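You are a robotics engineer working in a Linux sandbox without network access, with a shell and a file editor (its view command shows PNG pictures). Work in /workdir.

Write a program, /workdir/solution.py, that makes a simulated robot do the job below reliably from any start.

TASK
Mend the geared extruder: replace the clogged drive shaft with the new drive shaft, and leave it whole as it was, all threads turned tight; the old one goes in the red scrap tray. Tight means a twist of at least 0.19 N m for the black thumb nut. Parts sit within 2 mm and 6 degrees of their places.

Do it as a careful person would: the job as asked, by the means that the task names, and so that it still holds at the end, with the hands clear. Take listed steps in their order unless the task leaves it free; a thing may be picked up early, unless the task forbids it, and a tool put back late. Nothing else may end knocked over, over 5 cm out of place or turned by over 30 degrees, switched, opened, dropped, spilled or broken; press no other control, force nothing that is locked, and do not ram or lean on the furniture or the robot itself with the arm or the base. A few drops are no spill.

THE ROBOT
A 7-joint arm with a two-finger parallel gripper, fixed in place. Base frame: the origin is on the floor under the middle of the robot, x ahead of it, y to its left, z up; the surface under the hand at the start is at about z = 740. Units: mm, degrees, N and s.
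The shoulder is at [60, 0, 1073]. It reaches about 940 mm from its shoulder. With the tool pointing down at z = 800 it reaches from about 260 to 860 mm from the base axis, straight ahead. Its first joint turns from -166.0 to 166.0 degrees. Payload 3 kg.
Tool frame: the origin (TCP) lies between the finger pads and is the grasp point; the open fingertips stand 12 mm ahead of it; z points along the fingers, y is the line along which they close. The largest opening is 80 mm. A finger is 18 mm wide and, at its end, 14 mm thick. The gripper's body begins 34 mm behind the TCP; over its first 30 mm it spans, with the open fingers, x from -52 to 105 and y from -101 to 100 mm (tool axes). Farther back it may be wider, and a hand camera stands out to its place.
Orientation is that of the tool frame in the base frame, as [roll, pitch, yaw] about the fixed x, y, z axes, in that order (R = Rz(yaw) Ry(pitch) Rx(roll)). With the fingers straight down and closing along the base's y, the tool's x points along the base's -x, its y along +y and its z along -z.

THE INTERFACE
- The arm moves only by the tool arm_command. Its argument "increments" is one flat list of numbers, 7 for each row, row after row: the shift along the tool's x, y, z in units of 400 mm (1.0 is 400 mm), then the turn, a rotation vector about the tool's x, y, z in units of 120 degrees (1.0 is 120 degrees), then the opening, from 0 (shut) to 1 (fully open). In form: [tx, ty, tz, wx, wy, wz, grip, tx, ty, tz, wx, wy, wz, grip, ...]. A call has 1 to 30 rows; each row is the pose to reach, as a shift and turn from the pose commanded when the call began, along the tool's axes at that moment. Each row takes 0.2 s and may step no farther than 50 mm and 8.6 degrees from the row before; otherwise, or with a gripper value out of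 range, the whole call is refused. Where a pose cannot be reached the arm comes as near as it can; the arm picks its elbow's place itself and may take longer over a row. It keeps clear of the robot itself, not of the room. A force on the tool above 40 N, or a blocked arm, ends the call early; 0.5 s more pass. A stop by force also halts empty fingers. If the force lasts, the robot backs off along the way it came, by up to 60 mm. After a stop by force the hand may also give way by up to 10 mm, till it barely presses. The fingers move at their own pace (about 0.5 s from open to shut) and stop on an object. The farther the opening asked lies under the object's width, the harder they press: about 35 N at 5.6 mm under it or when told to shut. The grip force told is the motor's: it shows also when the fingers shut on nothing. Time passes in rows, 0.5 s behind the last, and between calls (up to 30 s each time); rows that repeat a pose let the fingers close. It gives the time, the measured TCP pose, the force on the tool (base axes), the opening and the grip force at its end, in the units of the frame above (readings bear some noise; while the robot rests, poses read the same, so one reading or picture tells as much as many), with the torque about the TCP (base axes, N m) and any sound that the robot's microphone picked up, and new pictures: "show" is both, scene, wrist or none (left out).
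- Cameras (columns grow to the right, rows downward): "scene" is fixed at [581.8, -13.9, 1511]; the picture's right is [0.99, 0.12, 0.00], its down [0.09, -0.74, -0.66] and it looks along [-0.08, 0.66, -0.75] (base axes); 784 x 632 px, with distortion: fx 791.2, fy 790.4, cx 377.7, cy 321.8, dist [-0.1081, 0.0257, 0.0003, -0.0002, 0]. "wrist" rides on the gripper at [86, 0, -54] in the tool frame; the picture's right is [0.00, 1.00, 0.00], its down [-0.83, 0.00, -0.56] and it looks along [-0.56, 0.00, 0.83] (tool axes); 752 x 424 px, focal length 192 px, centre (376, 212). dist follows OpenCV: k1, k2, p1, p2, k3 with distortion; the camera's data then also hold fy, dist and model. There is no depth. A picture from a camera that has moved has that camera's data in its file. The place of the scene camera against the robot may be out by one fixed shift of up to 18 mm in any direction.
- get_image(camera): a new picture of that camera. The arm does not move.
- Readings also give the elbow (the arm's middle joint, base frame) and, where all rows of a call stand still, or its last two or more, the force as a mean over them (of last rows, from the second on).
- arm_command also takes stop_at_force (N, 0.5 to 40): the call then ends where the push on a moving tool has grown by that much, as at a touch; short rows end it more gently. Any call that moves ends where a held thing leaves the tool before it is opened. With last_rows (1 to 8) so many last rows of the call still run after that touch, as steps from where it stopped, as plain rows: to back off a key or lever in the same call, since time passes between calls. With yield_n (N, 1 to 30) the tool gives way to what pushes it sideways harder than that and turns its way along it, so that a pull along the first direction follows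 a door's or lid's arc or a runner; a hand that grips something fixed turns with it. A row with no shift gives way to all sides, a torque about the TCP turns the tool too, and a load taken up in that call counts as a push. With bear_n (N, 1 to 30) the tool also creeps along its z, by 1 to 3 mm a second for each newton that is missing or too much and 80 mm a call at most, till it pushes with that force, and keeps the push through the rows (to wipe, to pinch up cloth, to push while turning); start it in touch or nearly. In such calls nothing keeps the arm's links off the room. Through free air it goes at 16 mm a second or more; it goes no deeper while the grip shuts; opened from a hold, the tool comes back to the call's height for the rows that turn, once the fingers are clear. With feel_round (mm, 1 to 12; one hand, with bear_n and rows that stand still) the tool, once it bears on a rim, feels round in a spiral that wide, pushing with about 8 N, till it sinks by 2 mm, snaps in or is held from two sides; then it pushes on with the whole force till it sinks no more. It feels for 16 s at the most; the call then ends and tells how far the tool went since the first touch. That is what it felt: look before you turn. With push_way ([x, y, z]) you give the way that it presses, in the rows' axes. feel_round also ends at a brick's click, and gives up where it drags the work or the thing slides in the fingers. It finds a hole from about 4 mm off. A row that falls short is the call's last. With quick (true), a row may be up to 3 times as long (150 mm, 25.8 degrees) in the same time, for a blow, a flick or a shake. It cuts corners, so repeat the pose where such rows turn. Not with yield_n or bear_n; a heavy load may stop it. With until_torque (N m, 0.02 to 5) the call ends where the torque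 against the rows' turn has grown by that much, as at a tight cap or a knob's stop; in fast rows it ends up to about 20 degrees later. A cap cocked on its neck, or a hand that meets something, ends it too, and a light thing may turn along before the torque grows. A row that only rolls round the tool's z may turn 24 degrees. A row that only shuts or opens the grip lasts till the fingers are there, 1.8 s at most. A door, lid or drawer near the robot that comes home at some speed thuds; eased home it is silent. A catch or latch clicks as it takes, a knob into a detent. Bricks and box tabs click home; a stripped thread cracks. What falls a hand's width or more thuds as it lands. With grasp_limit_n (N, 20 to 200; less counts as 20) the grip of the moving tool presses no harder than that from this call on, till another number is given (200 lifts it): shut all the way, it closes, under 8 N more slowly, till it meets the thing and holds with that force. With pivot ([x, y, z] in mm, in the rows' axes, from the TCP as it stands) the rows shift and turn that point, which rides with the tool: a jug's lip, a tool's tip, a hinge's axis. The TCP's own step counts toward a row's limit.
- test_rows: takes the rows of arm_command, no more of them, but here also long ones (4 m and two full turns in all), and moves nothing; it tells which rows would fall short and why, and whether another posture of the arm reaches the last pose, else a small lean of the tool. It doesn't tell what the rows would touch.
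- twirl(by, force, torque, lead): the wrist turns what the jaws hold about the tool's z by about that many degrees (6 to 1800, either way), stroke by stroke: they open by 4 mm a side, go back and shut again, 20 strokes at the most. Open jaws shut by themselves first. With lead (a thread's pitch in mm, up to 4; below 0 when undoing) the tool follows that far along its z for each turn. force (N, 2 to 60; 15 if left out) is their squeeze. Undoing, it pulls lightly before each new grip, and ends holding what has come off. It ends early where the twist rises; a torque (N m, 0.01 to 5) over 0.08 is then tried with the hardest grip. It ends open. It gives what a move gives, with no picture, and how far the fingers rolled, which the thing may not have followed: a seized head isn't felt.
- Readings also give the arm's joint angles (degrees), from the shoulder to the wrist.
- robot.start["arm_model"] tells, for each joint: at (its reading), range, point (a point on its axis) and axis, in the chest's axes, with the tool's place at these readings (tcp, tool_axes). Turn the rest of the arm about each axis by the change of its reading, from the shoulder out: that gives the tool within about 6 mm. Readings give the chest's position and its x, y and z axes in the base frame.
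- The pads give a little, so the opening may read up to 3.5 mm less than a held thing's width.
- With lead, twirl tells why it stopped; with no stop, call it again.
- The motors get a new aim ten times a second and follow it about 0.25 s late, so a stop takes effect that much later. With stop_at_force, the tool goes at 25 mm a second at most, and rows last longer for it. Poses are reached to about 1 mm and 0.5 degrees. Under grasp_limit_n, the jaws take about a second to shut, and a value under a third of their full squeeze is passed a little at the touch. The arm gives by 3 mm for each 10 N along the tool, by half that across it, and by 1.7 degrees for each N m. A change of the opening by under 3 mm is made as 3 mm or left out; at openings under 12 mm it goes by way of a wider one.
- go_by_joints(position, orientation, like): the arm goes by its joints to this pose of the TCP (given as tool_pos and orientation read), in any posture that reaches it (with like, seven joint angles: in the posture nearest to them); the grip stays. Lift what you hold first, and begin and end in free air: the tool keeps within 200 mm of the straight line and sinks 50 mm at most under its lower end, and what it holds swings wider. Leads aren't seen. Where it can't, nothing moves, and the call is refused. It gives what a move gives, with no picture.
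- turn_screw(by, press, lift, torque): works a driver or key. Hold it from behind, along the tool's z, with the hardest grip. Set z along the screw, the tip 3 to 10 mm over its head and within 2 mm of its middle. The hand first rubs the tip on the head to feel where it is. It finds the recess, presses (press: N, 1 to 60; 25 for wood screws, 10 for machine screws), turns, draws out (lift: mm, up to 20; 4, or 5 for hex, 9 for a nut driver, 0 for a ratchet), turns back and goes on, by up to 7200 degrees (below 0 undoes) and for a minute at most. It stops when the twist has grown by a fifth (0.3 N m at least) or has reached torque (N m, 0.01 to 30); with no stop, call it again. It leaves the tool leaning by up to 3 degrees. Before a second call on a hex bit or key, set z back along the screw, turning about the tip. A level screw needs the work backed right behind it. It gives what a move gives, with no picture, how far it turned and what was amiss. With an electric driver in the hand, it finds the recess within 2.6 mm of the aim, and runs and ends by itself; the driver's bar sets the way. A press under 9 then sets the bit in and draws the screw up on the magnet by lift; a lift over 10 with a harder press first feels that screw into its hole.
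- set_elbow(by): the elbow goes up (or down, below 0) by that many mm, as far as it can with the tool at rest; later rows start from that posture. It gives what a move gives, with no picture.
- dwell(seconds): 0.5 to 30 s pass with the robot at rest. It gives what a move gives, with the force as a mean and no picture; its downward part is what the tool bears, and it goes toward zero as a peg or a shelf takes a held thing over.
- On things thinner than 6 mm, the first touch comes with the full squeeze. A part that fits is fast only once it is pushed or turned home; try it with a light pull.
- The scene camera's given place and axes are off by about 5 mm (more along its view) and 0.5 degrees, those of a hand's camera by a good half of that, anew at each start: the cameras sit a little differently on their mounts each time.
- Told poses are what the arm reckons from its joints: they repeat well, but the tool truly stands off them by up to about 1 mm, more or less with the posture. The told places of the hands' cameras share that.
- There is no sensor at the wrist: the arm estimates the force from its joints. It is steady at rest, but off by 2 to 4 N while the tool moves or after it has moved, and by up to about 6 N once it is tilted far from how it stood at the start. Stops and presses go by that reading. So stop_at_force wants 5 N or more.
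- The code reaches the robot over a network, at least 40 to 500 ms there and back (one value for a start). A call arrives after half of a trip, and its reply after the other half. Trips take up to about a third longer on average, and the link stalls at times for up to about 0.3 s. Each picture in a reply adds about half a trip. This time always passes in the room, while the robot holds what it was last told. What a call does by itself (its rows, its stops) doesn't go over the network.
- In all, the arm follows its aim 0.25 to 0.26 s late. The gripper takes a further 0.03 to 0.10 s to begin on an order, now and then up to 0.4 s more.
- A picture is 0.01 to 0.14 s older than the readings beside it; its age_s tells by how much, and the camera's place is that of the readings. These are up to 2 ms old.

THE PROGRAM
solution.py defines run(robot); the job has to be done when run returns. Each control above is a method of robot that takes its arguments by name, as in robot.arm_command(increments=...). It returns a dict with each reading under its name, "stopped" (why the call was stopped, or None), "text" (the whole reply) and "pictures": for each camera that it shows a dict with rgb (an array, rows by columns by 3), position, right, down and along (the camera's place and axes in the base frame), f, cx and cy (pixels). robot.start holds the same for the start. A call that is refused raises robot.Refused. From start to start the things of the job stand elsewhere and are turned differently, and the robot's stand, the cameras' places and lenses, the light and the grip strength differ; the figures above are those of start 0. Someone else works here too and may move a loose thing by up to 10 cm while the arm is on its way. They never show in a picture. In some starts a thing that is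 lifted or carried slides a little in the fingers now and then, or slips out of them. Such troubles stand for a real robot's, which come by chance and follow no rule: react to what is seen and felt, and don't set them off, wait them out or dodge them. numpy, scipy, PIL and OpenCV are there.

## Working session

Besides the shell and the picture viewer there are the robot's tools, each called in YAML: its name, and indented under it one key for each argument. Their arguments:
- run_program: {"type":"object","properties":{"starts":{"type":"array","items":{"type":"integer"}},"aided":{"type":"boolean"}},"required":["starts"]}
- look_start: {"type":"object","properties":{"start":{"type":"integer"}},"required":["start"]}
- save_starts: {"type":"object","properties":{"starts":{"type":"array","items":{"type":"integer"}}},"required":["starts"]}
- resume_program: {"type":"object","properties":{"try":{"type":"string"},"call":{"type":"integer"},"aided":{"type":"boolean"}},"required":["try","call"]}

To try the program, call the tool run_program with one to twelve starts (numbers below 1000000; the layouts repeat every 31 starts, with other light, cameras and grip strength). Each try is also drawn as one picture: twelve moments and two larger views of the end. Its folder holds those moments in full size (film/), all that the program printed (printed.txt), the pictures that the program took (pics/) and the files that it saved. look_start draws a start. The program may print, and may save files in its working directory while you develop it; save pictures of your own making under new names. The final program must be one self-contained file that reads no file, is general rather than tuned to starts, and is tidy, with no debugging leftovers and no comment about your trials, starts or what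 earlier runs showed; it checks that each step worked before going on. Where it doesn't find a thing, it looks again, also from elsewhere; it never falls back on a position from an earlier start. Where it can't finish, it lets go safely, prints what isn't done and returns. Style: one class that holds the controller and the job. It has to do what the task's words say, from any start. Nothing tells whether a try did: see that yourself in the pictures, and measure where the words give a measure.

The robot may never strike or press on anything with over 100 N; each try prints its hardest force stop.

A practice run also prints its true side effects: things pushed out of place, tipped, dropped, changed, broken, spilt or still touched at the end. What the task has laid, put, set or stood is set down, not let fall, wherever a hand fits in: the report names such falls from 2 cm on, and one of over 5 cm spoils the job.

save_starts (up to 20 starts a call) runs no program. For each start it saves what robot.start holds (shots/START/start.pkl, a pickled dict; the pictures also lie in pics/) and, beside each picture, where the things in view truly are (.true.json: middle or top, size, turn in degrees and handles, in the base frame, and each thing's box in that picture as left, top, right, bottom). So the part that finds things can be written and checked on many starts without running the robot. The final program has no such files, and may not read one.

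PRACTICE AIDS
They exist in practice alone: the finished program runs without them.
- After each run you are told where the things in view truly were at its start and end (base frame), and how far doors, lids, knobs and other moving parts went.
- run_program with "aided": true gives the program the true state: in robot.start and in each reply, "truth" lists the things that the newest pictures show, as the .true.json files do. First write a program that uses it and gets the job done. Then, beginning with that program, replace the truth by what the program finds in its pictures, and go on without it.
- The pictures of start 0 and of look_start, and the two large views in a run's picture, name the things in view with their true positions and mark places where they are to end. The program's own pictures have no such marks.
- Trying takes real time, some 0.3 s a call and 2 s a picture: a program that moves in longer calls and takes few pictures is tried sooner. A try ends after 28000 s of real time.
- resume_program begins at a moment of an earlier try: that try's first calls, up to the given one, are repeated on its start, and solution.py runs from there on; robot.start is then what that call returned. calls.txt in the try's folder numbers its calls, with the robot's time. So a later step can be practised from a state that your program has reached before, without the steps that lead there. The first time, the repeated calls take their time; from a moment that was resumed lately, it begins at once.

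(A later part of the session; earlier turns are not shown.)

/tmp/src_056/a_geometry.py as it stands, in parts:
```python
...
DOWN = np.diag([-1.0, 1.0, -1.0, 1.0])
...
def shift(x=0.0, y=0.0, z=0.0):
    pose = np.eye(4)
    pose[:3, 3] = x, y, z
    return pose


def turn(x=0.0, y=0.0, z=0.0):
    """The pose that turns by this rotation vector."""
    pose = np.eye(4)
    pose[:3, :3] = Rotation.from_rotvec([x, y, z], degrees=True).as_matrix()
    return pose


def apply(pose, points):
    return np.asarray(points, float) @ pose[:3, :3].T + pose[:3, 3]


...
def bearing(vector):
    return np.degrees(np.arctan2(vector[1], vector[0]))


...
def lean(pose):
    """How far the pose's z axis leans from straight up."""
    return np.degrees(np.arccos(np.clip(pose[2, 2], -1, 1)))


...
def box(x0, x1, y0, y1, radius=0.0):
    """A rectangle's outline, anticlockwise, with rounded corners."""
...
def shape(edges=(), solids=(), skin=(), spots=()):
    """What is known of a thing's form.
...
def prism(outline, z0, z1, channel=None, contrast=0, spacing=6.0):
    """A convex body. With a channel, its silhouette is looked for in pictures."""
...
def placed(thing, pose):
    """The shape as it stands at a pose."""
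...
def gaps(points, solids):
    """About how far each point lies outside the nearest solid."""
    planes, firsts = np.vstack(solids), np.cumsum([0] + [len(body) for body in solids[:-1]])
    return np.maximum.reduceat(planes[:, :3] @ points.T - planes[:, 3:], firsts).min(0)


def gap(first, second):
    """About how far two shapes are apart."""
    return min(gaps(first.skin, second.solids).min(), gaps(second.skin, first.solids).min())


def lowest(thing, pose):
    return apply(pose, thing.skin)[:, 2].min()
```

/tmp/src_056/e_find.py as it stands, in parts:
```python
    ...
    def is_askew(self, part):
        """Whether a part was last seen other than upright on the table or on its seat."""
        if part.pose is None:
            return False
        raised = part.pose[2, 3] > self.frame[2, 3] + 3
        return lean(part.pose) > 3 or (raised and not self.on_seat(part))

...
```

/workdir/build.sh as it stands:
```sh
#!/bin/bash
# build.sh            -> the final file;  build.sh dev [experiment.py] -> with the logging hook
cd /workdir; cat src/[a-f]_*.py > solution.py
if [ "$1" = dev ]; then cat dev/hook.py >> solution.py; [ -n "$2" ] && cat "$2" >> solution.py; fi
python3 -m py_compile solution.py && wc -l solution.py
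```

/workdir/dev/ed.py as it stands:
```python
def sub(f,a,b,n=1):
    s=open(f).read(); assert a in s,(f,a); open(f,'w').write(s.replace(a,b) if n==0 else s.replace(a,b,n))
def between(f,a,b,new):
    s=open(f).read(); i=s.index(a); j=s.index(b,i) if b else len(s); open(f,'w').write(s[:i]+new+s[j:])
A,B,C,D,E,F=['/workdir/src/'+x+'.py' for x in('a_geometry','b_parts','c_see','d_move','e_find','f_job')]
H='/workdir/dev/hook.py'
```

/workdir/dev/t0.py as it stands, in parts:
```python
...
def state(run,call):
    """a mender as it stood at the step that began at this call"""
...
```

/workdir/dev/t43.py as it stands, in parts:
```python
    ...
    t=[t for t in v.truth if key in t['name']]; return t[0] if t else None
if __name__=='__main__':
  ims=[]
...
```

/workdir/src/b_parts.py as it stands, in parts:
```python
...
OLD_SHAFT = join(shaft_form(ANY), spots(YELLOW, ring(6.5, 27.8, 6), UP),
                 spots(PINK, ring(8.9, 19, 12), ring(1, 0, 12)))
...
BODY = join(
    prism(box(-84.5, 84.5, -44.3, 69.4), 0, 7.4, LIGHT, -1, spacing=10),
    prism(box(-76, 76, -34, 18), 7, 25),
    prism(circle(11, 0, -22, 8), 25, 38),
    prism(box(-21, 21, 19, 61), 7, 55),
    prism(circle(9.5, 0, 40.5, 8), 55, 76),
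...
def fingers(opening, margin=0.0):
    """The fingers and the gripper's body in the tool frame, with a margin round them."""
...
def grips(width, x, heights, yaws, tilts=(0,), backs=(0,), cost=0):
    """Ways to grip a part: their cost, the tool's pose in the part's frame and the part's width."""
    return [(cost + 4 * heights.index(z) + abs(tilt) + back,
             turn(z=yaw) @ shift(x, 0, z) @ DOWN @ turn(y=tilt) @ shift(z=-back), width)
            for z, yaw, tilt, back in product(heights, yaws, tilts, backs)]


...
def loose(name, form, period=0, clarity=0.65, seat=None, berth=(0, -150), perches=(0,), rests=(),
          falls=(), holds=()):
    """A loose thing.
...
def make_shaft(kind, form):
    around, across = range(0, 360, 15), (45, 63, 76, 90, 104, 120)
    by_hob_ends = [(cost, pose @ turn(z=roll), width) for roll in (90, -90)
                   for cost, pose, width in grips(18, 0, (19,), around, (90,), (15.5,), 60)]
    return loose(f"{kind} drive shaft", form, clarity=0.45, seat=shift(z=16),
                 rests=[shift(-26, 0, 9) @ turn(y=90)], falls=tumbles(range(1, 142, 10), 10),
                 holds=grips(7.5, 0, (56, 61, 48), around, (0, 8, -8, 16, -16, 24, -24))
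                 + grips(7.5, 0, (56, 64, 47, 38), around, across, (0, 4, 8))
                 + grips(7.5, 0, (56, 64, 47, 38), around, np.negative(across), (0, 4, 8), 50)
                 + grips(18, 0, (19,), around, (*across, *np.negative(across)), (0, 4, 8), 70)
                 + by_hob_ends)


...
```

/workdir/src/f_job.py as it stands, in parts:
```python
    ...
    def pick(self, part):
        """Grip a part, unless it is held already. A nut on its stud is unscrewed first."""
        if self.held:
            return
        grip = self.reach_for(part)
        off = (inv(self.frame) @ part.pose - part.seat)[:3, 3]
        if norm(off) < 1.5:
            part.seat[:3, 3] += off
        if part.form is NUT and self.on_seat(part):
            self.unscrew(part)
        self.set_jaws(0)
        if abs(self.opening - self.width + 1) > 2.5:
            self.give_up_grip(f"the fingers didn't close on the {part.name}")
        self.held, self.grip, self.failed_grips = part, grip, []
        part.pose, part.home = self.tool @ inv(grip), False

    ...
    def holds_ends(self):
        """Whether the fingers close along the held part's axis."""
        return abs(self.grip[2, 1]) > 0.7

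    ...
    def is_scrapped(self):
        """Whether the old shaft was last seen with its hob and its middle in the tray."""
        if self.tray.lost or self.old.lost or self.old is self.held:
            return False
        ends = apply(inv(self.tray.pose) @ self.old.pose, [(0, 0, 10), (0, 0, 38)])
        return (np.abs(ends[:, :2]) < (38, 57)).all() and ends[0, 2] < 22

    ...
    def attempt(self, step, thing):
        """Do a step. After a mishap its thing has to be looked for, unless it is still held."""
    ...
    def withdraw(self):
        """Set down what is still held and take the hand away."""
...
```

View /workdir/pics/a.png

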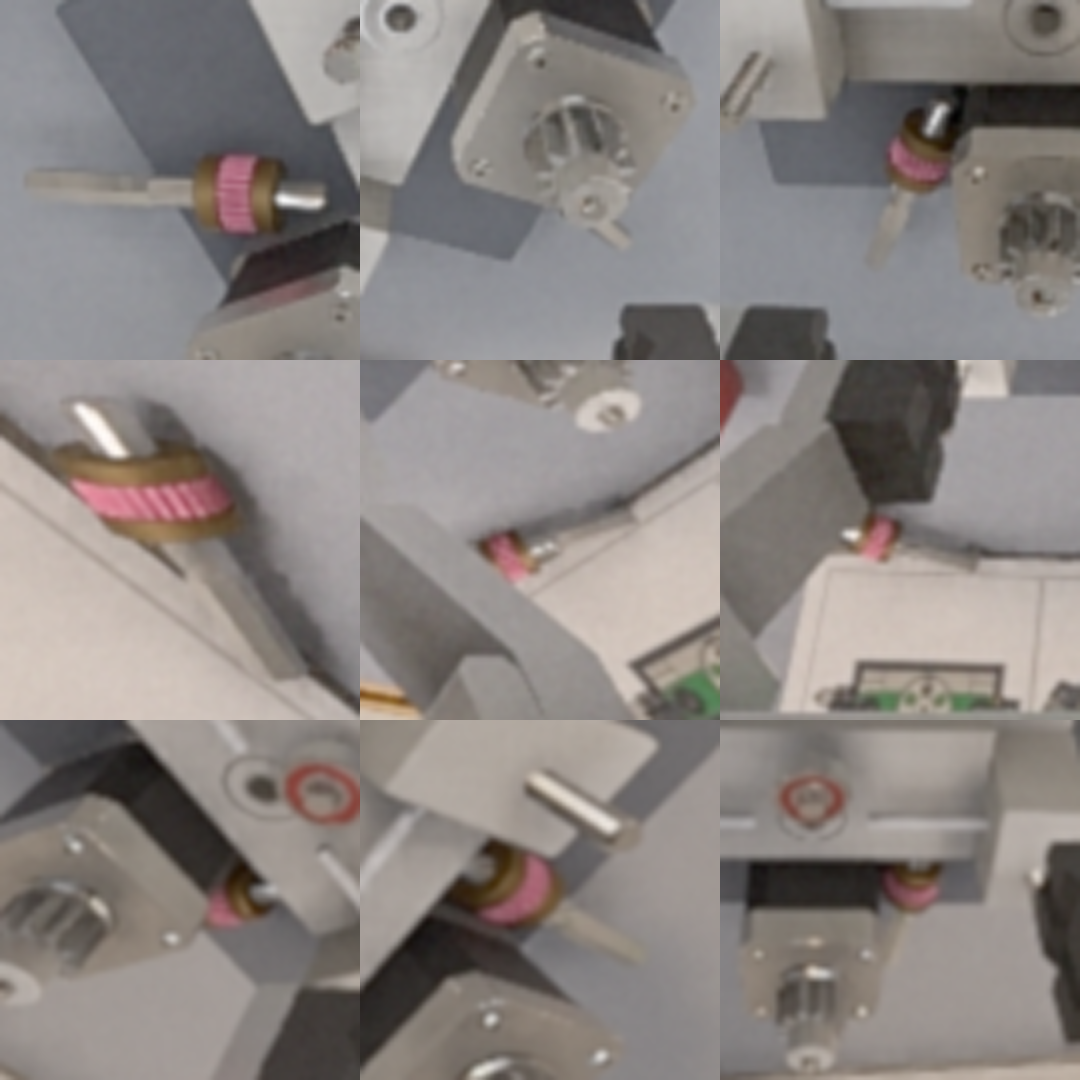

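run_program:
  starts: [1018,1001,1002,1004,1005,1007]
  aided: true

```text
start 1018: the program ran to its end; ended at 1040 s after 241 calls; force stops 0; side effects: none; picture: runs/060_start1018/film.png
truly, at the start (base frame, mm): idler bearing middle [0.0, 718.0, 775.0], turned 0.0 degrees; new drive shaft middle [121.0, 674.0, 775.0], turned -22.0 degrees; green bearing cover middle [0.0, 740.0, 791.0], turned 0.0 degrees; small white gear middle [0.0, 781.0, 807.0], turned 90.0 degrees; big white gear middle [0.0, 740.0, 808.0], turned 0.0 degrees; black thumb nut middle [-62.0, 740.0, 803.0], turned 0.0 degrees; black thumb nut middle [62.0, 740.0, 803.0], turned 0.0 degrees; clogged drive shaft middle [0.0, 740.0, 790.0], turned 0.0 degrees; red scrap tray top [205.0, 755.0, 744.0], turned 0.0 degrees
truly, at the end (base frame, mm): idler bearing middle [0.0, 717.0, 775.0], turned -2.0 degrees; new drive shaft middle [121.0, 674.0, 775.0], turned -22.0 degrees; green bearing cover middle [0.0, 606.0, 745.0], turned 0.0 degrees; small white gear middle [0.0, 781.0, 807.0], turned 90.0 degrees; big white gear middle [1.0, 531.0, 752.0], turned 0.0 degrees; black thumb nut middle [-139.0, 635.0, 747.0], turned -172.0 degrees; black thumb nut middle [161.0, 620.0, 747.0], turned 153.0 degrees; clogged drive shaft middle [-19.0, 758.0, 775.0], turned 40.0 degrees; red scrap tray top [205.0, 755.0, 744.0], turned 0.0 degrees; orange shaft holder middle [-170.0, 755.0, 747.0], turned 0.0 degrees; red scrap tray middle [205.0, 755.0, 754.0], turned 0.0 degrees; leaflet middle [7.0, 1011.0, 873.0], turned 5.0 degrees; narrow terminal block middle [-326.0, 740.0, 754.0], turned 0.0 degrees; wide terminal block middle [-360.0, 740.0, 754.0], turned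 0.0 degrees; white thumb nut middle [-345.0, 835.0, 747.0], turned 0.0 degrees; brown pizza box inner wall middle [380.0, 660.0, 741.0], turned to 0.0 degrees (shut 90.0, open 0.0)
truly, parts that move: brown pizza box inner wall turns from 90 (shut) to 0 (open) degrees: 0 at the start, 0 to 0 on the way, 0 at the end; brown pizza box wall top turns from 90 (shut) to 0 (open) degrees: -0 at the start, -0 to -0 on the way, -0 at the end; brown pizza box right front ear turns from 90 (shut) to 0 (open) degrees: -0 at the start, -0 to -0 on the way, -0 at the end; brown pizza box left front ear turns from 90 (shut) to 0 (open) degrees: -0 at the start, -0 to -0 on the way, -0 at the end; brown pizza box front wall turns from 90 (shut) to 0 (open) degrees: -0 at the start, -0 to -0 on the way, -0 at the end
FALL 0 far 10 call 116 tip [-17.   0.  37.] axis [-0.72  0.66 -0.21] ok, mishaps 4
FALL 1 far 0 call 198 tip [ 3. -9. 36.] axis [-0.62  0.79 -0.01] FAILED too many mishaps with the clogged drive shaft
t 1039.5 calls 241 cpu 343

start 1001: the program ran to its end; ended at 933 s after 195 calls; force stops 0; side effects: ex shaft worn was dropped, not set down; picture: runs/060_start1001/film.png
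truly, at the start (base frame, mm): idler bearing middle [100.0, 668.0, 775.0], turned 0.0 degrees; new drive shaft middle [-118.0, 764.0, 775.0], turned -94.0 degrees; green bearing cover middle [100.0, 690.0, 791.0], turned 0.0 degrees; small white gear middle [100.0, 731.0, 807.0], turned 90.0 degrees; big white gear middle [100.0, 690.0, 808.0], turned 0.0 degrees; black thumb nut middle [38.0, 690.0, 803.0], turned 0.0 degrees; black thumb nut middle [162.0, 690.0, 803.0], turned 0.0 degrees; clogged drive shaft middle [100.0, 690.0, 790.0], turned 0.0 degrees; red scrap tray top [305.0, 705.0, 744.0], turned 0.0 degrees; orange shaft holder middle [-70.0, 705.0, 747.0], turned 0.0 degrees
truly, at the end (base frame, mm): idler bearing middle [100.0, 667.0, 775.0], turned 0.0 degrees; new drive shaft middle [-118.0, 764.0, 775.0], turned -94.0 degrees; green bearing cover middle [99.0, 555.0, 745.0], turned 0.0 degrees; small white gear middle [100.0, 731.0, 807.0], turned 90.0 degrees; big white gear middle [100.0, 481.0, 752.0], turned 0.0 degrees; black thumb nut middle [-40.0, 586.0, 747.0], turned -170.0 degrees; black thumb nut middle [239.0, 585.0, 747.0], turned -171.0 degrees; clogged drive shaft middle [119.0, 701.0, 775.0], turned -54.0 degrees; red scrap tray top [307.0, 705.0, 744.0], turned -1.0 degrees; orange shaft holder middle [-70.0, 705.0, 747.0], turned 0.0 degrees; red scrap tray middle [307.0, 705.0, 754.0], turned -1.0 degrees; leaflet middle [-3.0, 981.0, 873.0], turned -5.0 degrees; narrow terminal block middle [-226.0, 690.0, 754.0], turned 0.0 degrees; wide terminal block middle [-260.0, 690.0, 754.0], turned 0.0 degrees; white thumb nut middle [-245.0, 785.0, 747.0], turned 0.0 degrees; white plug holder middle [-280.0, 690.0, 745.0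], turned 0.0 degrees
truly, parts that move: brown pizza box inner wall turns from 90 (shut) to 0 (open) degrees: 0 at the start, 0 to 0 on the way, 0 at the end; brown pizza box wall top turns from 90 (shut) to 0 (open) degrees: -0 at the start, -0 to -0 on the way, -0 at the end; brown pizza box left front ear turns from 90 (shut) to 0 (open) degrees: -0 at the start, -0 to -0 on the way, -0 at the end; brown pizza box front wall turns from 90 (shut) to 0 (open) degrees: -0 at the start, -0 to -0 on the way, -0 at the end; brown pizza box right front ear turns from 90 (shut) to 0 (open) degrees: -0 at the start, -0 to -0 on the way, -0 at the end
FALL 0 far 45 call 100 tip [156.  43.  11.] axis [-0.05  1.   -0.03] ok, mishaps 1
FALL 1 far 0 call 152 tip [ -8. -10.  35.] axis [ 0.78  0.63 -0.01] FAILED too many mishaps with the clogged drive shaft
t 932.9 calls 195 cpu 315

start 1002: the program ran to its end; ended at 1176 s after 312 calls; force stops 0; side effects: none; picture: runs/060_start1002/film.png
truly, at the start (base frame, mm): idler bearing middle [508.0, 578.0, 775.0], turned -45.0 degrees; new drive shaft middle [361.0, 603.0, 775.0], turned -103.0 degrees; green bearing cover middle [523.0, 594.0, 791.0], turned -45.0 degrees; small white gear middle [552.0, 623.0, 807.0], turned 45.0 degrees; big white gear middle [523.0, 594.0, 808.0], turned -45.0 degrees; black thumb nut middle [479.0, 638.0, 803.0], turned -45.0 degrees; black thumb nut middle [567.0, 550.0, 803.0], turned -45.0 degrees; clogged drive shaft middle [523.0, 594.0, 790.0], turned -45.0 degrees; red scrap tray top [679.0, 460.0, 744.0], turned -45.0 degrees
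truly, at the end (base frame, mm): idler bearing middle [507.0, 578.0, 775.0], turned -58.0 degrees; new drive shaft middle [361.0, 603.0, 775.0], turned -103.0 degrees; green bearing cover middle [426.0, 499.0, 745.0], turned -45.0 degrees; small white gear middle [552.0, 623.0, 807.0], turned 45.0 degrees; big white gear middle [376.0, 446.0, 752.0], turned -44.0 degrees; black thumb nut middle [332.0, 657.0, 747.0], turned 154.0 degrees; black thumb nut middle [549.0, 422.0, 747.0], turned 134.0 degrees; clogged drive shaft middle [676.0, 460.0, 753.0], turned 134.0 degrees; red scrap tray top [679.0, 460.0, 744.0], turned -45.0 degrees; red scrap tray middle [679.0, 460.0, 754.0], turned -45.0 degrees; brown pizza box inner wall middle [735.0, 269.0, 741.0], turned to 0.0 degrees (shut 90.0, open 0.0); leaflet middle [717.0, 760.0, 873.0], turned -39.0 degrees; brown pizza box left front ear middle [848.0, 306.0, 741.0], turned to -0.0 degrees (shut 90.0, open 0.0); brown pizza box wall top middle [755.0, 250.0, 741.0], turned to -0.0 degrees (shut 90.0, open 0.0); brown pizza box front wall middle [774.0, 230.0, 741.0], turned to -0.0 degrees (shut 90.0, open 0.0); red printed pulley middle [955.0, 332.0, 748.0], turned -45.0 degrees
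truly, parts that move: brown pizza box inner wall turns from 90 (shut) to 0 (open) degrees: 0 at the start, 0 to 0 on the way, 0 at the end; brown pizza box wall top turns from 90 (shut) to 0 (open) degrees: -0 at the start, -0 to -0 on the way, -0 at the end; brown pizza box left front ear turns from 90 (shut) to 0 (open) degrees: -0 at the start, -0 to -0 on the way, -0 at the end; brown pizza box front wall turns from 90 (shut) to 0 (open) degrees: -0 at the start, -0 to -0 on the way, -0 at the end; brown pizza box right front ear turns from 90 (shut) to 0 (open) degrees: -0 at the start, -0 to -0 on the way, -0 at the end
FALL 0 far 25 call 106 tip [  9. -35.  31.] axis [0.82 0.44 0.35] ok, mishaps 4
setup 1 the clogged drive shaft slipped out of the fingers
FALL 2 far 25 call 222 tip [ 61. -16.  46.] axis [-0.01  0.    1.  ] ok, mishaps 0
FALL 3 far 70 call 255 tip [ 32. -81.   9.] axis [-0.08 -0.99  0.15] ok, mishaps 0
FALL 4 far 25 call 287 tip [27.  3. 27.] axis [0.   0.01 1.  ] ok, mishaps 0
t 1176.1 calls 312 cpu 251

start 1004: the program ran to its end; ended at 1007 s after 205 calls; force stops 0; side effects: ex shaft worn was dropped, not set down; picture: runs/060_start1004/film.png
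truly, at the start (base frame, mm): idler bearing middle [508.0, 437.0, 775.0], turned -45.0 degrees; new drive shaft middle [542.0, 635.0, 775.0], turned -129.0 degrees; green bearing cover middle [523.0, 453.0, 791.0], turned -45.0 degrees; small white gear middle [552.0, 481.0, 807.0], turned 45.0 degrees; big white gear middle [523.0, 453.0, 808.0], turned -45.0 degrees; black thumb nut middle [479.0, 496.0, 803.0], turned -45.0 degrees; black thumb nut middle [567.0, 409.0, 803.0], turned -45.0 degrees; clogged drive shaft middle [523.0, 453.0, 790.0], turned -45.0 degrees; red scrap tray top [605.0, 549.0, 744.0], turned -146.0 degrees; brown pizza box inner wall middle [735.0, 128.0, 741.0], turned to 0.0 degrees (shut 90.0, open 0.0)
truly, at the end (base frame, mm): idler bearing middle [507.0, 437.0, 775.0], turned -42.0 degrees; new drive shaft middle [542.0, 635.0, 775.0], turned -129.0 degrees; green bearing cover middle [428.0, 357.0, 745.0], turned -45.0 degrees; small white gear middle [552.0, 481.0, 807.0], turned 45.0 degrees; big white gear middle [376.0, 304.0, 752.0], turned -45.0 degrees; black thumb nut middle [351.0, 478.0, 747.0], turned 135.0 degrees; black thumb nut middle [548.0, 279.0, 747.0], turned 154.0 degrees; clogged drive shaft middle [508.0, 452.0, 775.0], turned -81.0 degrees; red scrap tray top [605.0, 549.0, 744.0], turned -146.0 degrees; red scrap tray middle [605.0, 549.0, 754.0], turned -146.0 degrees; orange shaft holder middle [414.0, 583.0, 747.0], turned -45.0 degrees; leaflet middle [694.0, 713.0, 873.0], turned -48.0 degrees; narrow terminal block middle [293.0, 683.0, 754.0], turned -45.0 degrees; white thumb nut middle [346.0, 764.0, 747.0], turned -45.0 degrees; wide terminal block middle [269.0, 707.0, 754.0], turned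 -45.0 degrees; brown pizza box inner wall middle [735.0, 128.0, 741.0], turned to 0.0 degrees (shut 90.0, open 0.0)
truly, parts that move: brown pizza box inner wall turns from 90 (shut) to 0 (open) degrees: 0 at the start, 0 to 0 on the way, 0 at the end; brown pizza box wall top turns from 90 (shut) to 0 (open) degrees: -0 at the start, -0 to -0 on the way, -0 at the end; brown pizza box right front ear turns from 90 (shut) to 0 (open) degrees: -0 at the start, -0 to -0 on the way, -0 at the end; brown pizza box left front ear turns from 90 (shut) to 0 (open) degrees: -0 at the start, -0 to -0 on the way, -0 at the end; brown pizza box front wall turns from 90 (shut) to 0 (open) degrees: -0 at the start, -0 to -0 on the way, -0 at the end
FALL 0 far 0 call 112 tip [-0.  0. 16.] axis [0. 0. 1.] ok, mishaps 0
FALL 1 far 0 call 129 tip [-13.   5.  30.] axis [ 0.92 -0.31  0.26] ok, mishaps 0
FALL 2 far 10 call 162 tip [10. 18. 35.] axis [-0.59 -0.81 -0.01] FAILED too many mishaps with the clogged drive shaft
t 1006.8 calls 205 cpu 349

start 1005: the program ran to its end; ended at 978 s after 228 calls; force stops 0; side effects: none; picture: runs/060_start1005/film.png
truly, at the start (base frame, mm): idler bearing middle [50.0, 618.0, 775.0], turned 0.0 degrees; new drive shaft middle [55.0, 803.0, 775.0], turned 23.0 degrees; green bearing cover middle [50.0, 640.0, 791.0], turned 0.0 degrees; small white gear middle [50.0, 681.0, 807.0], turned 90.0 degrees; big white gear middle [50.0, 640.0, 808.0], turned 0.0 degrees; black thumb nut middle [-12.0, 640.0, 803.0], turned 0.0 degrees; black thumb nut middle [112.0, 640.0, 803.0], turned 0.0 degrees; clogged drive shaft middle [50.0, 640.0, 790.0], turned 0.0 degrees; red scrap tray top [255.0, 655.0, 744.0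], turned 0.0 degrees; narrow terminal block middle [-276.0, 640.0, 754.0], turned 0.0 degrees; wide terminal block middle [-310.0, 640.0, 754.0], turned 0.0 degrees; orange shaft holder middle [-120.0, 655.0, 747.0], turned 0.0 degrees; blue fuse middle [-348.0, 640.0, 753.0], turned 0.0 degrees; white plug holder middle [-330.0, 640.0, 745.0], turned 0.0 degrees; red fuse middle [-384.0, 640.0, 753.0], turned 0.0 degrees
truly, at the end (base frame, mm): idler bearing middle [50.0, 618.0, 775.0], turned 0.0 degrees; new drive shaft middle [55.0, 803.0, 775.0], turned 23.0 degrees; green bearing cover middle [49.0, 505.0, 745.0], turned 0.0 degrees; small white gear middle [50.0, 681.0, 807.0], turned 90.0 degrees; big white gear middle [51.0, 431.0, 752.0], turned 0.0 degrees; black thumb nut middle [-90.0, 536.0, 747.0], turned 0.0 degrees; black thumb nut middle [191.0, 536.0, 747.0], turned -160.0 degrees; clogged drive shaft middle [170.0, 821.0, 749.0], turned 68.0 degrees; red scrap tray top [255.0, 655.0, 744.0], turned 0.0 degrees; leaflet middle [19.0, 945.0, 873.0], turned -4.0 degrees; red scrap tray middle [255.0, 655.0, 754.0], turned 0.0 degrees; orange shaft holder middle [-120.0, 655.0, 747.0], turned 0.0 degrees
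truly, parts that move: brown pizza box inner wall turns from 90 (shut) to 0 (open) degrees: 0 at the start, 0 to 0 on the way, 0 at the end; brown pizza box wall top turns from 90 (shut) to 0 (open) degrees: -0 at the start, -0 to -0 on the way, -0 at the end; brown pizza box left front ear turns from 90 (shut) to 0 (open) degrees: -0 at the start, -0 to -0 on the way, -0 at the end; brown pizza box front wall turns from 90 (shut) to 0 (open) degrees: -0 at the start, -0 to -0 on the way, -0 at the end
FALL 0 far 45 call 118 tip [  5. 151.   8.] axis [ 0.   -0.11  0.99] ok, mishaps 1
FALL 1 far 25 call 168 tip [  5. 156.   5.] axis [-0.01 -0.19  0.98] FAILED too many mishaps with the clogged drive shaft
t 977.3 calls 228 cpu 165

start 1007: the program ran to its end; ended at 943 s after 203 calls; force stops 0; side effects: ex shaft worn was dropped, not set down; picture: runs/060_start1007/film.png
truly, at the start (base frame, mm): idler bearing middle [437.0, 508.0, 775.0], turned -45.0 degrees; new drive shaft middle [253.0, 647.0, 775.0], turned -39.0 degrees; green bearing cover middle [453.0, 523.0, 791.0], turned -45.0 degrees; small white gear middle [481.0, 552.0, 807.0], turned 45.0 degrees; big white gear middle [453.0, 523.0, 808.0], turned -45.0 degrees; black thumb nut middle [409.0, 567.0, 803.0], turned -45.0 degrees; black thumb nut middle [496.0, 479.0, 803.0], turned -45.0 degrees; clogged drive shaft middle [453.0, 523.0, 790.0], turned -45.0 degrees; red scrap tray top [608.0, 389.0, 744.0], turned -45.0 degrees; brown pizza box right front ear middle [628.0, 85.0, 741.0], turned to -0.0 degrees (shut 90.0, open 0.0); brown pizza box inner wall middle [664.0, 198.0, 741.0], turned to 0.0 degrees (shut 90.0, open 0.0); brown pizza box wall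 top middle [684.0, 179.0, 741.0], turned to -0.0 degrees (shut 90.0, open 0.0); brown pizza box front wall middle [704.0, 159.0, 741.0], turned to -0.0 degrees (shut 90.0, open 0.0); red scrap tray middle [608.0, 389.0, 754.0], turned -45.0 degrees; brown pizza box right side middle [707.0, 5.0, 741.0], turned to 0.0 degrees (shut 90.0, open 0.0); brown pizza box left front ear middle [778.0, 235.0, 741.0], turned to -0.0 degrees (shut 90.0, open 0.0)
truly, at the end (base frame, mm): idler bearing middle [437.0, 508.0, 775.0], turned -25.0 degrees; new drive shaft middle [253.0, 647.0, 775.0], turned -39.0 degrees; green bearing cover middle [358.0, 428.0, 745.0], turned -45.0 degrees; small white gear middle [481.0, 552.0, 807.0], turned 45.0 degrees; big white gear middle [305.0, 375.0, 752.0], turned -44.0 degrees; black thumb nut middle [279.0, 548.0, 747.0], turned -154.0 degrees; black thumb nut middle [477.0, 350.0, 747.0], turned 146.0 degrees; clogged drive shaft middle [454.0, 535.0, 775.0], turned -154.0 degrees; red scrap tray top [608.0, 389.0, 744.0], turned -45.0 degrees; red scrap tray middle [608.0, 389.0, 754.0], turned -45.0 degrees; orange shaft holder middle [343.0, 654.0, 747.0], turned -45.0 degrees; leaflet middle [693.0, 721.0, 873.0], turned -38.0 degrees; narrow terminal block middle [222.0, 754.0, 754.0], turned -45.0 degrees; brown pizza box inner wall middle [664.0, 198.0, 741.0], turned to 0.0 degrees (shut 90.0, open 0.0); wide terminal block middle [198.0, 778.0, 754.0], turned -45.0 degrees; white thumb nut middle [276.0, 834.0, 747.0], turned -45.0 degrees
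truly, parts that move: brown pizza box right front ear turns from 90 (shut) to 0 (open) degrees: -0 at the start, -0 to -0 on the way, -0 at the end; brown pizza box inner wall turns from 90 (shut) to 0 (open) degrees: 0 at the start, 0 to 0 on the way, 0 at the end; brown pizza box wall top turns from 90 (shut) to 0 (open) degrees: -0 at the start, -0 to -0 on the way, -0 at the end; brown pizza box front wall turns from 90 (shut) to 0 (open) degrees: -0 at the start, -0 to -0 on the way, -0 at the end; brown pizza box right side turns from 90 (shut) to 0 (open) degrees: 0 at the start, 0 to 0 on the way, 0 at the end; brown pizza box left front ear turns from 90 (shut) to 0 (open) degrees: -0 at the start, -0 to -0 on the way, -0 at the end
FALL 0 far 10 call 98 tip [-15.  36.   5.] axis [-0.67 -0.39  0.63] ok, mishaps 1
FALL 1 far 0 call 143 tip [-0.  0. 16.] axis [0. 0. 1.] ok, mishaps 0
FALL 2 far 0 call 160 tip [25. -3. 36.] axis [-0.94  0.35 -0.03] FAILED too many mishaps with the clogged drive shaft
t 943.1 calls 203 cpu 298
```

```bash
cd /workdir; for p in 1018:198 1001:152 1004:162 1007:160 1005:168; do s=${p%:*}; c=${p#*:}; echo "== $s"; dev/lg 060_start$s 400 | awk -v c=$c '$1>=c' | grep -v "STEP\|test_rows\|SPOT clog" | python3 -c "
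import sys,re
for l in list(sys.stdin)[:7]: print(re.sub(r'\[(0\.\d+, )+0\.\d+\]',lambda k:str(max(eval(k[0]))),l.rstrip()).replace('clogged ','')[:130])"; done
```

```text
== 1018
198 t770 SPOT_FALLEN shaft 0.42 [ 2.9 -9.2 35.6] yaw -133.9 lean 90.7 err [ 0.7 -0.1 0.1] true yaw 40 tilt 89
198 t770 SAY Mishap: no pose of the hand is both in reach and clear.
204 t805 SPOT_FALLEN shaft 0.43 [ 2.4 -9.3 36. ] yaw 13.8 lean 90.9 err [ 0.4 -0.2 0.4] true yaw 40 tilt 89
204 t805 SAY Mishap: no pose of the hand is both in reach and clear.
210 t842 SPOT_FALLEN shaft 0.46 [ 2.6 -9.2 35.7] yaw 6.5 lean 90.7 err [ 0.5 -0.1 0.1] true yaw 40 tilt 89
210 t842 SAY Mishap: no pose of the hand is both in reach and clear.
216 t880 SPOT_FALLEN shaft 0.45 [ 2.5 -9.3 35.8] yaw 33.0 lean 90.2 err [ 0.6 -0. 0.6] true yaw 40 tilt 89
== 1001
152 t619 SPOT_FALLEN shaft 0.49 [ -8.2 -10. 34.8] yaw 135.0 lean 90.6 err [-0.7 1.5 -0. ] true yaw -54 tilt 89
152 t619 SAY Mishap: no pose of the hand is both in reach and clear.
158 t660 SPOT_FALLEN shaft 0.46 [ -8.1 -10.2 35.6] yaw -155.5 lean 92.1 err [-1. 1.7 -0. ] true yaw -54 tilt 89
158 t660 SAY Mishap: no pose of the hand is both in reach and clear.
164 t700 SPOT_FALLEN shaft 0.47 [ -8.1 -10.2 35.2] yaw -174.2 lean 91.5 err [-0.9 1.5 -0.1] true yaw -54 tilt 89
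164 t700 SAY Mishap: no pose of the hand is both in reach and clear.
170 t741 SPOT_FALLEN shaft 0.46 [ -8.3 -10.2 35.2] yaw 171.0 lean 91.3 err [-1. 1.5 0. ] true yaw -54 tilt 89
== 1004
162 t694 SPOT_FALLEN shaft 0.37 [10. 17.7 35. ] yaw 110.8 lean 90.8 err [ 0.5 1.4 -0.8] true yaw -36 tilt 90
162 t694 SAY Mishap: no pose of the hand is both in reach and clear.
168 t735 SPOT_FALLEN shaft 0.36 [ 9.8 17.3 35.1] yaw 123.5 lean 90.8 err [ 0.3 1. -0.7] true yaw -36 tilt 90
168 t735 SAY Mishap: no pose of the hand is both in reach and clear.
174 t776 SPOT_FALLEN shaft 0.45 [ 9.8 17.5 34.6] yaw -9.0 lean 90.8 err [ 0.4 1.2 -1.2] true yaw -36 tilt 90
174 t776 SAY Mishap: no pose of the hand is both in reach and clear.
180 t818 SPOT_FALLEN shaft 0.35 [ 9.8 17.6 35.2] yaw -20.4 lean 91.0 err [ 0.4 1.2 -0.7] true yaw -36 tilt 90
== 1007
160 t667 SPOT_FALLEN shaft 0.45 [24.9 -2.8 35.9] yaw -34.9 lean 91.6 err [-0. 0.7 0.2] true yaw -109 tilt 90
160 t667 SAY Mishap: no pose of the hand is both in reach and clear.
166 t704 SPOT_FALLEN shaft 0.44 [24.9 -2.6 35.5] yaw -84.3 lean 91.5 err [-0.1 0.6 -0.1] true yaw -109 tilt 90
166 t704 SAY Mishap: no pose of the hand is both in reach and clear.
172 t740 SPOT_FALLEN shaft 0.45 [24.9 -2.6 35.8] yaw -82.1 lean 91.7 err [-0.1 0.7 0.1] true yaw -109 tilt 90
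172 t740 SAY Mishap: no pose of the hand is both in reach and clear.
178 t776 SPOT_FALLEN shaft 0.47 [24.9 -2.5 35.8] yaw -48.3 lean 91.9 err [-0.1 0.8 -0.1] true yaw -109 tilt 90
== 1005
168 t761 SPOT_FALLEN shaft 0.3 [ 5.5 156.3 4.6] yaw -105.3 lean 11.1 err [-115.5 -30.7 29.3] true yaw 68 tilt 90
168 t761 CONFIRM new shaft 0.56
176 t795 SPOT new shaft 0.43 [ 5.4 163.4 0. ] yaw -1.8 lean 0.0 err [-0.3 0.7 -0.7] true yaw 23 tilt 0
179 t806 CONFIRM shaft 0.46 [ 4.3 157.1 4.6] yaw -102.7 lean 11.0 err [-116. -29.8 29.3] true yaw 68 tilt 90
181 t812 low [ 4.1 146.2 59.8] q7 10.5 F [1.4, 1.2, -0.7] op 21.9
184 t817 SAY Mishap: the fingers didn't close on the shaft.
191 t832 SAY Mishap: no pose of the hand is both in reach and clear.
```

```bash
cd /workdir/dev; cat > t44.py <<'E'
from t0 import *
from multiprocessing import Pool
def lying(tip,heading,z=35): return shift(tip[0],tip[1],z)@turn(z=heading)@turn(y=90)
real=[lying((3,-9),bearing((-.62,.79))),lying((-8,-10),bearing((.78,.63))),lying((10,18),bearing((-.59,-.81))),lying((25,-3),bearing((-.94,.35))),lying((-20,7),5),lying((-1,-2),bearing((.6,.8)))]
rng=np.random.default_rng(0); poses=[]
others=shape(solids=BODY.solids[2:],skin=BODY.skin)
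while len(poses)<120:
    h=rng.uniform(0,360); c=np.array([rng.normal(0,14),rng.uniform(-34,18)]); P=lying(c-19*np.array([np.cos(np.radians(h)),np.sin(np.radians(h))]),h)
    if gaps(apply(P,OLD_SHAFT.skin),BODY.solids[2:]).min()>-0.3: poses.append(P)
def fam(width,ss,backs,spare,rolls=(0,15,-15),tilts=(90,70,110),ends=None):
    out=[]
    for s,b,r,t in product(ss,backs,rolls,tilts):
        H=turn(z=r)@shift(0,0,s)@DOWN@turn(y=t)
        H=H@shift(z=-b) if ends is None else H@turn(z=90)@shift(ends,0,-b)
        out.append((H,width+spare))
    return out
F={}
for sp in (14,5):
    F[f'rod{sp}']=fam(7.5,(38,47,56,64),(4,8),sp)
    F[f'rodend{sp}']=fam(7.5,(70,73),(4,8),sp)
    F[f'tip{sp}']=fam(7.5,(0,-3),(4,8),sp,tilts=(90,))
    F[f'hob{sp}']=fam(18,(19,),(4,8),sp)
    F[f'hoboff{sp}']=fam(18,(7,13,25,31),(8,),sp)
    F[f'ends{sp}']=fam(18,(19,),(15.5,),sp,tilts=(90,),ends=0)
    F[f'endsoff{sp}']=sum([fam(18,(19,),(15.5,),sp,tilts=(90,),ends=e) for e in (4,-4,7,-7)],[])
    F[f'endsside{sp}']=sum([fam(18,(19,),(6,),sp,tilts=(90,),ends=e) for e in (13.5,-13.5)],[])
def clear(P):
    out=[]
    for k,holds in F.items():
        best=-9
        for H,op in holds:
            T=P@H
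            if lean(T@DOWN)>60: T=P@turn(z=180)@H
            assert lean(T@DOWN)<60
            f=fingers(round(op)); best=max(best,min(gap(placed(f,T),BODY),lowest(f,T)))
        out.append(best)
    return out
if __name__=='__main__':
    with Pool(8) as p: R=np.array(p.map(clear,real+poses))
    np.set_printoptions(precision=0)
    for i,k in enumerate(F): print(f'{k:11}',R[:6,i].round(),'share>0: %.2f >1: %.2f'%((R[6:,i]>0).mean(),(R[6:,i]>1).mean()))
    names=list(F); have=[names.index(k) for k in ('rod14','hob14','ends14')]
    print('now',(R[6:,have].max(1)>0.5).mean())
    for _ in range(6):
        i=max(range(len(names)),key=lambda i:(R[:,have+[i]].max(1)>0.5).mean()); have.append(i); print('+',names[i],(R[6:,have].max(1)>0.5).mean().round(2),R[:6,have].max(1).round())
E
nproc; time OMP_NUM_THREADS=1 python3 t44.py
```

```text
2
rod14       [-9. -6. -1. -4. -2. -6.] share>0: 0.19 >1: 0.17
rodend14    [-4. -5. -1. -7. -7.  1.] share>0: 0.23 >1: 0.23
tip14       [-4. -4. -9. -0. -6. -4.] share>0: 0.09 >1: 0.06
hob14       [-9. -9. -5. -9. -9. -9.] share>0: 0.00 >1: 0.00
hoboff14    [-4. -5. -3. -5. -9. -8.] share>0: 0.09 >1: 0.03
ends14      [-6. -2. -9. -2.  1. -7.] share>0: 0.53 >1: 0.33
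endsoff14   [-2.  0. -6.  2.  2. -3.] share>0: 0.78 >1: 0.50
endsside14  [-5. -5. -5. -4. -5. -6.] share>0: 0.00 >1: 0.00
rod5        [-7. -4.  2. -2. -1. -6.] share>0: 0.23 >1: 0.21
rodend5     [-1. -2.  2. -5. -7.  0.] share>0: 0.25 >1: 0.25
tip5        [-5. -4. -9. -3. -6. -4.] share>0: 0.06 >1: 0.04
hob5        [-9. -9. -5. -9. -9. -9.] share>0: 0.00 >1: 0.00
hoboff5     [-5. -5. -4. -5. -9. -8.] share>0: 0.10 >1: 0.06
ends5       [-6. -2. -9. -1.  1. -8.] share>0: 0.57 >1: 0.36
endsoff5    [-4.  0. -6.  2.  2. -4.] share>0: 0.83 >1: 0.48
endsside5   [-7. -4. -4. -6. -6. -3.] share>0: 0.01 >1: 0.01
now 0.45
+ endsoff5 0.61 [-4.  0. -1.  2.  2. -4.]
+ rodend5 0.68 [-1.  0.  2.  2.  2.  0.]
+ hoboff14 0.72 [-1.  0.  2.  2.  2.  0.]
+ endsoff14 0.73 [-1.  0.  2.  2.  2.  0.]
+ rodend14 0.73 [-1.  0.  2.  2.  2.  1.]
+ rod14 0.73 [-1.  0.  2.  2.  2.  1.]
real	0m26.367s
user	0m48.991s
sys	0m0.358s
```

```bash
cd /workdir/dev; python3 - <<'E'
from ed import *
sub(B,'prism(box(-21, 21, 19, 61), 7, 55)','prism(box(-21, 21, 19, 61, 6), 7, 55)')
s=open('t44.py').read()
i=s.index("F={}"); j=s.index("def clear")
s=s[:i]+'''F={}
def cap(skews,offs,spare,rolls=(0,15,-15)):
    return [(turn(z=r)@shift(0,0,19)@DOWN@turn(y=90)@turn(z=90+k)@shift(e,0,-15.5),18+abs(k)/5+spare) for r,k,e in product(rolls,skews,offs)]
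F['rod14']=fam(7.5,(38,47,56,64),(4,8),14); F['hob14']=fam(18,(19,),(4,8),14); F['ends14']=cap([0],[0],14)
F['rodend14']=fam(7.5,(71,),(4,8),14); F['rod6']=fam(7.5,(38,47,56,64,71),(4,8),6)
F['hoboff14']=fam(18,(7,31),(8,),14)
F['off5']=cap([0],[5,-5],14); F['off8']=cap([0],[8,-8],14); F['off5n']=cap([0],[5,-5],6)
for k in (15,30,45):
    F[f'skew{k}']=cap([k,-k],[0],14); F[f'skew{k}off']=cap([k,-k],[5,-5],14)
'''+s[j:]
s=s.replace('Pool(8)','Pool(2)')
open('t44.py','w').write(s)
E
time OMP_NUM_THREADS=1 python3 t44.py
```

```text
rod14       [-9. -6. -1. -4. -2. -5.] share>0: 0.17 >1: 0.16
hob14       [-9. -9. -5. -9. -9. -9.] share>0: 0.00 >1: 0.00
ends14      [-6. -2. -9. -1.  1. -7.] share>0: 0.55 >1: 0.38
rodend14    [-5. -6. -1. -7. -7.  1.] share>0: 0.21 >1: 0.19
rod6        [-3. -3.  1. -3. -2.  1.] share>0: 0.25 >1: 0.23
hoboff14    [-4. -5. -3. -5. -9. -8.] share>0: 0.07 >1: 0.03
off5        [-3.  0. -7.  2.  2. -3.] share>0: 0.78 >1: 0.42
off8        [-0.  1. -6.  2.  2. -2.] share>0: 0.80 >1: 0.43
off5n       [-3.  0. -7.  2.  2. -5.] share>0: 0.78 >1: 0.43
skew15      [-2.  0. -5.  2.  0. -2.] share>0: 0.80 >1: 0.64
skew15off   [ 0.  0. -2.  2.  2.  0.] share>0: 0.87 >1: 0.75
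skew30      [ 2.  2. -0.  2. -4.  2.] share>0: 0.70 >1: 0.51
skew30off   [ 1.  2.  2.  2. -1.  2.] share>0: 0.89 >1: 0.67
skew45      [ 2.  2.  2.  1. -8. -0.] share>0: 0.51 >1: 0.33
skew45off   [ 2.  2.  2.  0. -4.  2.] share>0: 0.74 >1: 0.48
now 0.48333333333333334
+ skew30off 0.88 [1. 2. 2. 2. 1. 2.]
+ skew15off 0.9 [1. 2. 2. 2. 2. 2.]
+ hoboff14 0.92 [1. 2. 2. 2. 2. 2.]
+ off5n 0.93 [1. 2. 2. 2. 2. 2.]
+ rodend14 0.94 [1. 2. 2. 2. 2. 2.]
+ off8 0.95 [1. 2. 2. 2. 2. 2.]
real	0m14.886s
user	0m27.786s
sys	0m0.091s
```

```bash
cd /workdir/dev; python3 - <<'E'
from ed import *
between(B,"    by_hob_ends = [","    return loose(f\"{kind} drive","""    # In a tight spot, a lying shaft is pinched by the top of its hob, from end to end.
    pinches = [(cost + abs(skew) + 2 * abs(x), pose @ turn(z=90 + way + skew) @ shift(x), 21)
               for cost, pose, _ in grips(21, 0, (19,), (0, 15, -15), (90,), (15.5,), 60)
               for way, skew, x in product((0, 180), range(-45, 46, 15), (0, 5, -5))]
""")
sub(B,"""
                 + by_hob_ends)""","""
                 + pinches)""")
sub(F,"abs(self.grip[2, 1]) > 0.7","abs(self.grip[2, 1]) > 0.5")
sub(F,"abs(self.opening - self.width + 1) > 2.5","abs(self.opening - self.width + 1) > 3.2")
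E
cat > mkresume.py <<'E'
# mkresume.py MODE run:call ...  -> dev/resume_exp.py (state literals; picked by the tool's place)
from t0 import *
S=[]
for a in sys.argv[2:]:
    run,call=a.split(':'); m,V,part=state(run,int(call))
    S.append((m.tool[:3,3].tolist(),m.frame.tolist(),m.mount.tolist(),[(None if t.pose is None else t.pose.tolist(),bool(t.lost),bool(t.home)) for t in m.things],float(m.opening)))
open('resume_exp.py','w').write(f'''

STATES = {S!r}
def EXPERIMENT(m, r):
    _, frame, mount, things, m.jaws = min(STATES, key=lambda s: norm(m.tool[:3, 3] - s[0]))
    m.frame, m.mount, m.jaws = np.array(frame), np.array(mount), min(m.jaws, 80)
    for t, (pose, t.lost, t.home) in zip(m.things, things): t.pose = None if pose is None else np.array(pose)
    shaft = m.old
    try:
        for _ in range(30):
            lost = [t for t in m.things if t.lost and t is not m.card]
            if lost: m.attempt(m.seek, lost[0])
            elif m.crowding: m.attempt(m.park, m.crowding[0])
            elif {sys.argv[1]!r} == 'park' and (m.held or m.is_askew(shaft)): m.attempt(m.park, shaft)
            elif {sys.argv[1]!r} == 'scrap' and not m.is_scrapped(): m.attempt(m.scrap, shaft)
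            else: print('RECOVERED, mishaps', shaft.mishaps); break
    except RuntimeError as e: print('FAILED', e)
    m.withdraw()
''')
E
python3 mkresume.py scrap 060_start1018:198 060_start1001:152 060_start1004:162 060_start1007:160; cd ..; ./build.sh dev dev/resume_exp.py
```

```text
1439 solution.py
```

resume_program:
  try: "060_start1018"
  call: 198
  aided: true

```text
start 1018: the program ran to its end; ended at 1114 s after 116 calls; force stops 0; side effects: ex shaft worn was dropped, not set down; picture: runs/061_start1018/film.png
truly, at the start (base frame, mm): idler bearing middle [0.0, 718.0, 775.0], turned 0.0 degrees; new drive shaft middle [121.0, 674.0, 775.0], turned -22.0 degrees; green bearing cover middle [0.0, 740.0, 791.0], turned 0.0 degrees; small white gear middle [0.0, 781.0, 807.0], turned 90.0 degrees; big white gear middle [0.0, 740.0, 808.0], turned 0.0 degrees; black thumb nut middle [-62.0, 740.0, 803.0], turned 0.0 degrees; black thumb nut middle [62.0, 740.0, 803.0], turned 0.0 degrees; clogged drive shaft middle [0.0, 740.0, 790.0], turned 0.0 degrees; red scrap tray top [205.0, 755.0, 744.0], turned 0.0 degrees
truly, at the end (base frame, mm): idler bearing middle [0.0, 718.0, 775.0], turned -10.0 degrees; new drive shaft middle [121.0, 674.0, 775.0], turned -22.0 degrees; green bearing cover middle [-2.0, 605.0, 745.0], turned 0.0 degrees; small white gear middle [0.0, 781.0, 807.0], turned 90.0 degrees; big white gear middle [1.0, 532.0, 752.0], turned 0.0 degrees; black thumb nut middle [-142.0, 636.0, 747.0], turned -169.0 degrees; clogged drive shaft middle [34.0, 766.0, 770.0], turned -59.0 degrees; red scrap tray top [205.0, 755.0, 744.0], turned 0.0 degrees; orange shaft holder middle [-170.0, 755.0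, 747.0], turned 0.0 degrees; red scrap tray middle [205.0, 755.0, 754.0], turned 0.0 degrees; leaflet middle [7.0, 1011.0, 873.0], turned 5.0 degrees; narrow terminal block middle [-326.0, 740.0, 754.0], turned 0.0 degrees; wide terminal block middle [-360.0, 740.0, 754.0], turned 0.0 degrees; white thumb nut middle [-345.0, 835.0, 747.0], turned 0.0 degrees; brown pizza box inner wall middle [380.0, 660.0, 741.0], turned to 0.0 degrees (shut 90.0, open 0.0); white plug holder middle [-380.0, 740.0, 745.0], turned 0.0 degrees
truly, parts that move: brown pizza box inner wall turns from 90 (shut) to 0 (open) degrees: 0 at the start, 0 to 0 on the way, 0 at the end; brown pizza box wall top turns from 90 (shut) to 0 (open) degrees: -0 at the start, -0 to -0 on the way, -0 at the end; brown pizza box right front ear turns from 90 (shut) to 0 (open) degrees: -0 at the start, -0 to -0 on the way, -0 at the end; brown pizza box left front ear turns from 90 (shut) to 0 (open) degrees: -0 at the start, -0 to -0 on the way, -0 at the end; brown pizza box front wall turns from 90 (shut) to 0 (open) degrees: -0 at the start, -0 to -0 on the way, -0 at the end
FAILED too many mishaps with the clogged drive shaft
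t 1113.5 calls 116 cpu 142
```

resume_program:
  try: "060_start1001"
  call: 152
  aided: true

```text
start 1001: the program ran to its end; ended at 719 s after 38 calls; force stops 0; side effects: none; picture: runs/062_start1001/film.png
truly, at the start (base frame, mm): idler bearing middle [100.0, 668.0, 775.0], turned 0.0 degrees; new drive shaft middle [-118.0, 764.0, 775.0], turned -94.0 degrees; green bearing cover middle [100.0, 690.0, 791.0], turned 0.0 degrees; small white gear middle [100.0, 731.0, 807.0], turned 90.0 degrees; big white gear middle [100.0, 690.0, 808.0], turned 0.0 degrees; black thumb nut middle [38.0, 690.0, 803.0], turned 0.0 degrees; black thumb nut middle [162.0, 690.0, 803.0], turned 0.0 degrees; clogged drive shaft middle [100.0, 690.0, 790.0], turned 0.0 degrees; red scrap tray top [305.0, 705.0, 744.0], turned 0.0 degrees; orange shaft holder middle [-70.0, 705.0, 747.0], turned 0.0 degrees
truly, at the end (base frame, mm): idler bearing middle [100.0, 668.0, 775.0], turned -6.0 degrees; new drive shaft middle [-118.0, 764.0, 775.0], turned -94.0 degrees; green bearing cover middle [99.0, 555.0, 745.0], turned 0.0 degrees; small white gear middle [100.0, 731.0, 807.0], turned 90.0 degrees; big white gear middle [100.0, 481.0, 752.0], turned 0.0 degrees; black thumb nut middle [-40.0, 586.0, 747.0], turned -170.0 degrees; black thumb nut middle [239.0, 585.0, 747.0], turned -171.0 degrees; clogged drive shaft middle [303.0, 710.0, 753.0], turned -28.0 degrees; red scrap tray top [307.0, 705.0, 744.0], turned -1.0 degrees; red scrap tray middle [307.0, 705.0, 754.0], turned -1.0 degrees; brown pizza box inner wall middle [480.0, 610.0, 741.0], turned to 0.0 degrees (shut 90.0, open 0.0); brown pizza box wall top middle [507.0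, 610.0, 741.0], turned to -0.0 degrees (shut 90.0, open 0.0); brown pizza box left front ear middle [534.0, 716.0, 741.0], turned to -0.0 degrees (shut 90.0, open 0.0); brown pizza box front wall middle [535.0, 610.0, 741.0], turned to -0.0 degrees (shut 90.0, open 0.0); brown pizza box right front ear middle [534.0, 504.0, 741.0], turned to -0.0 degrees (shut 90.0, open 0.0); red printed pulley middle [590.0, 810.0, 748.0], turned 0.0 degrees
truly, parts that move: brown pizza box inner wall turns from 90 (shut) to 0 (open) degrees: 0 at the start, 0 to 0 on the way, 0 at the end; brown pizza box wall top turns from 90 (shut) to 0 (open) degrees: -0 at the start, -0 to -0 on the way, -0 at the end; brown pizza box left front ear turns from 90 (shut) to 0 (open) degrees: -0 at the start, -0 to -0 on the way, -0 at the end; brown pizza box front wall turns from 90 (shut) to 0 (open) degrees: -0 at the start, -0 to -0 on the way, -0 at the end; brown pizza box right front ear turns from 90 (shut) to 0 (open) degrees: -0 at the start, -0 to -0 on the way, -0 at the end; brown pizza box left side turns from 90 (shut) to 0 (open) degrees: 0 at the start, 0 to 0 on the way, 0 at the end
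RECOVERED, mishaps 1
t 718.9 calls 38 cpu 49
```

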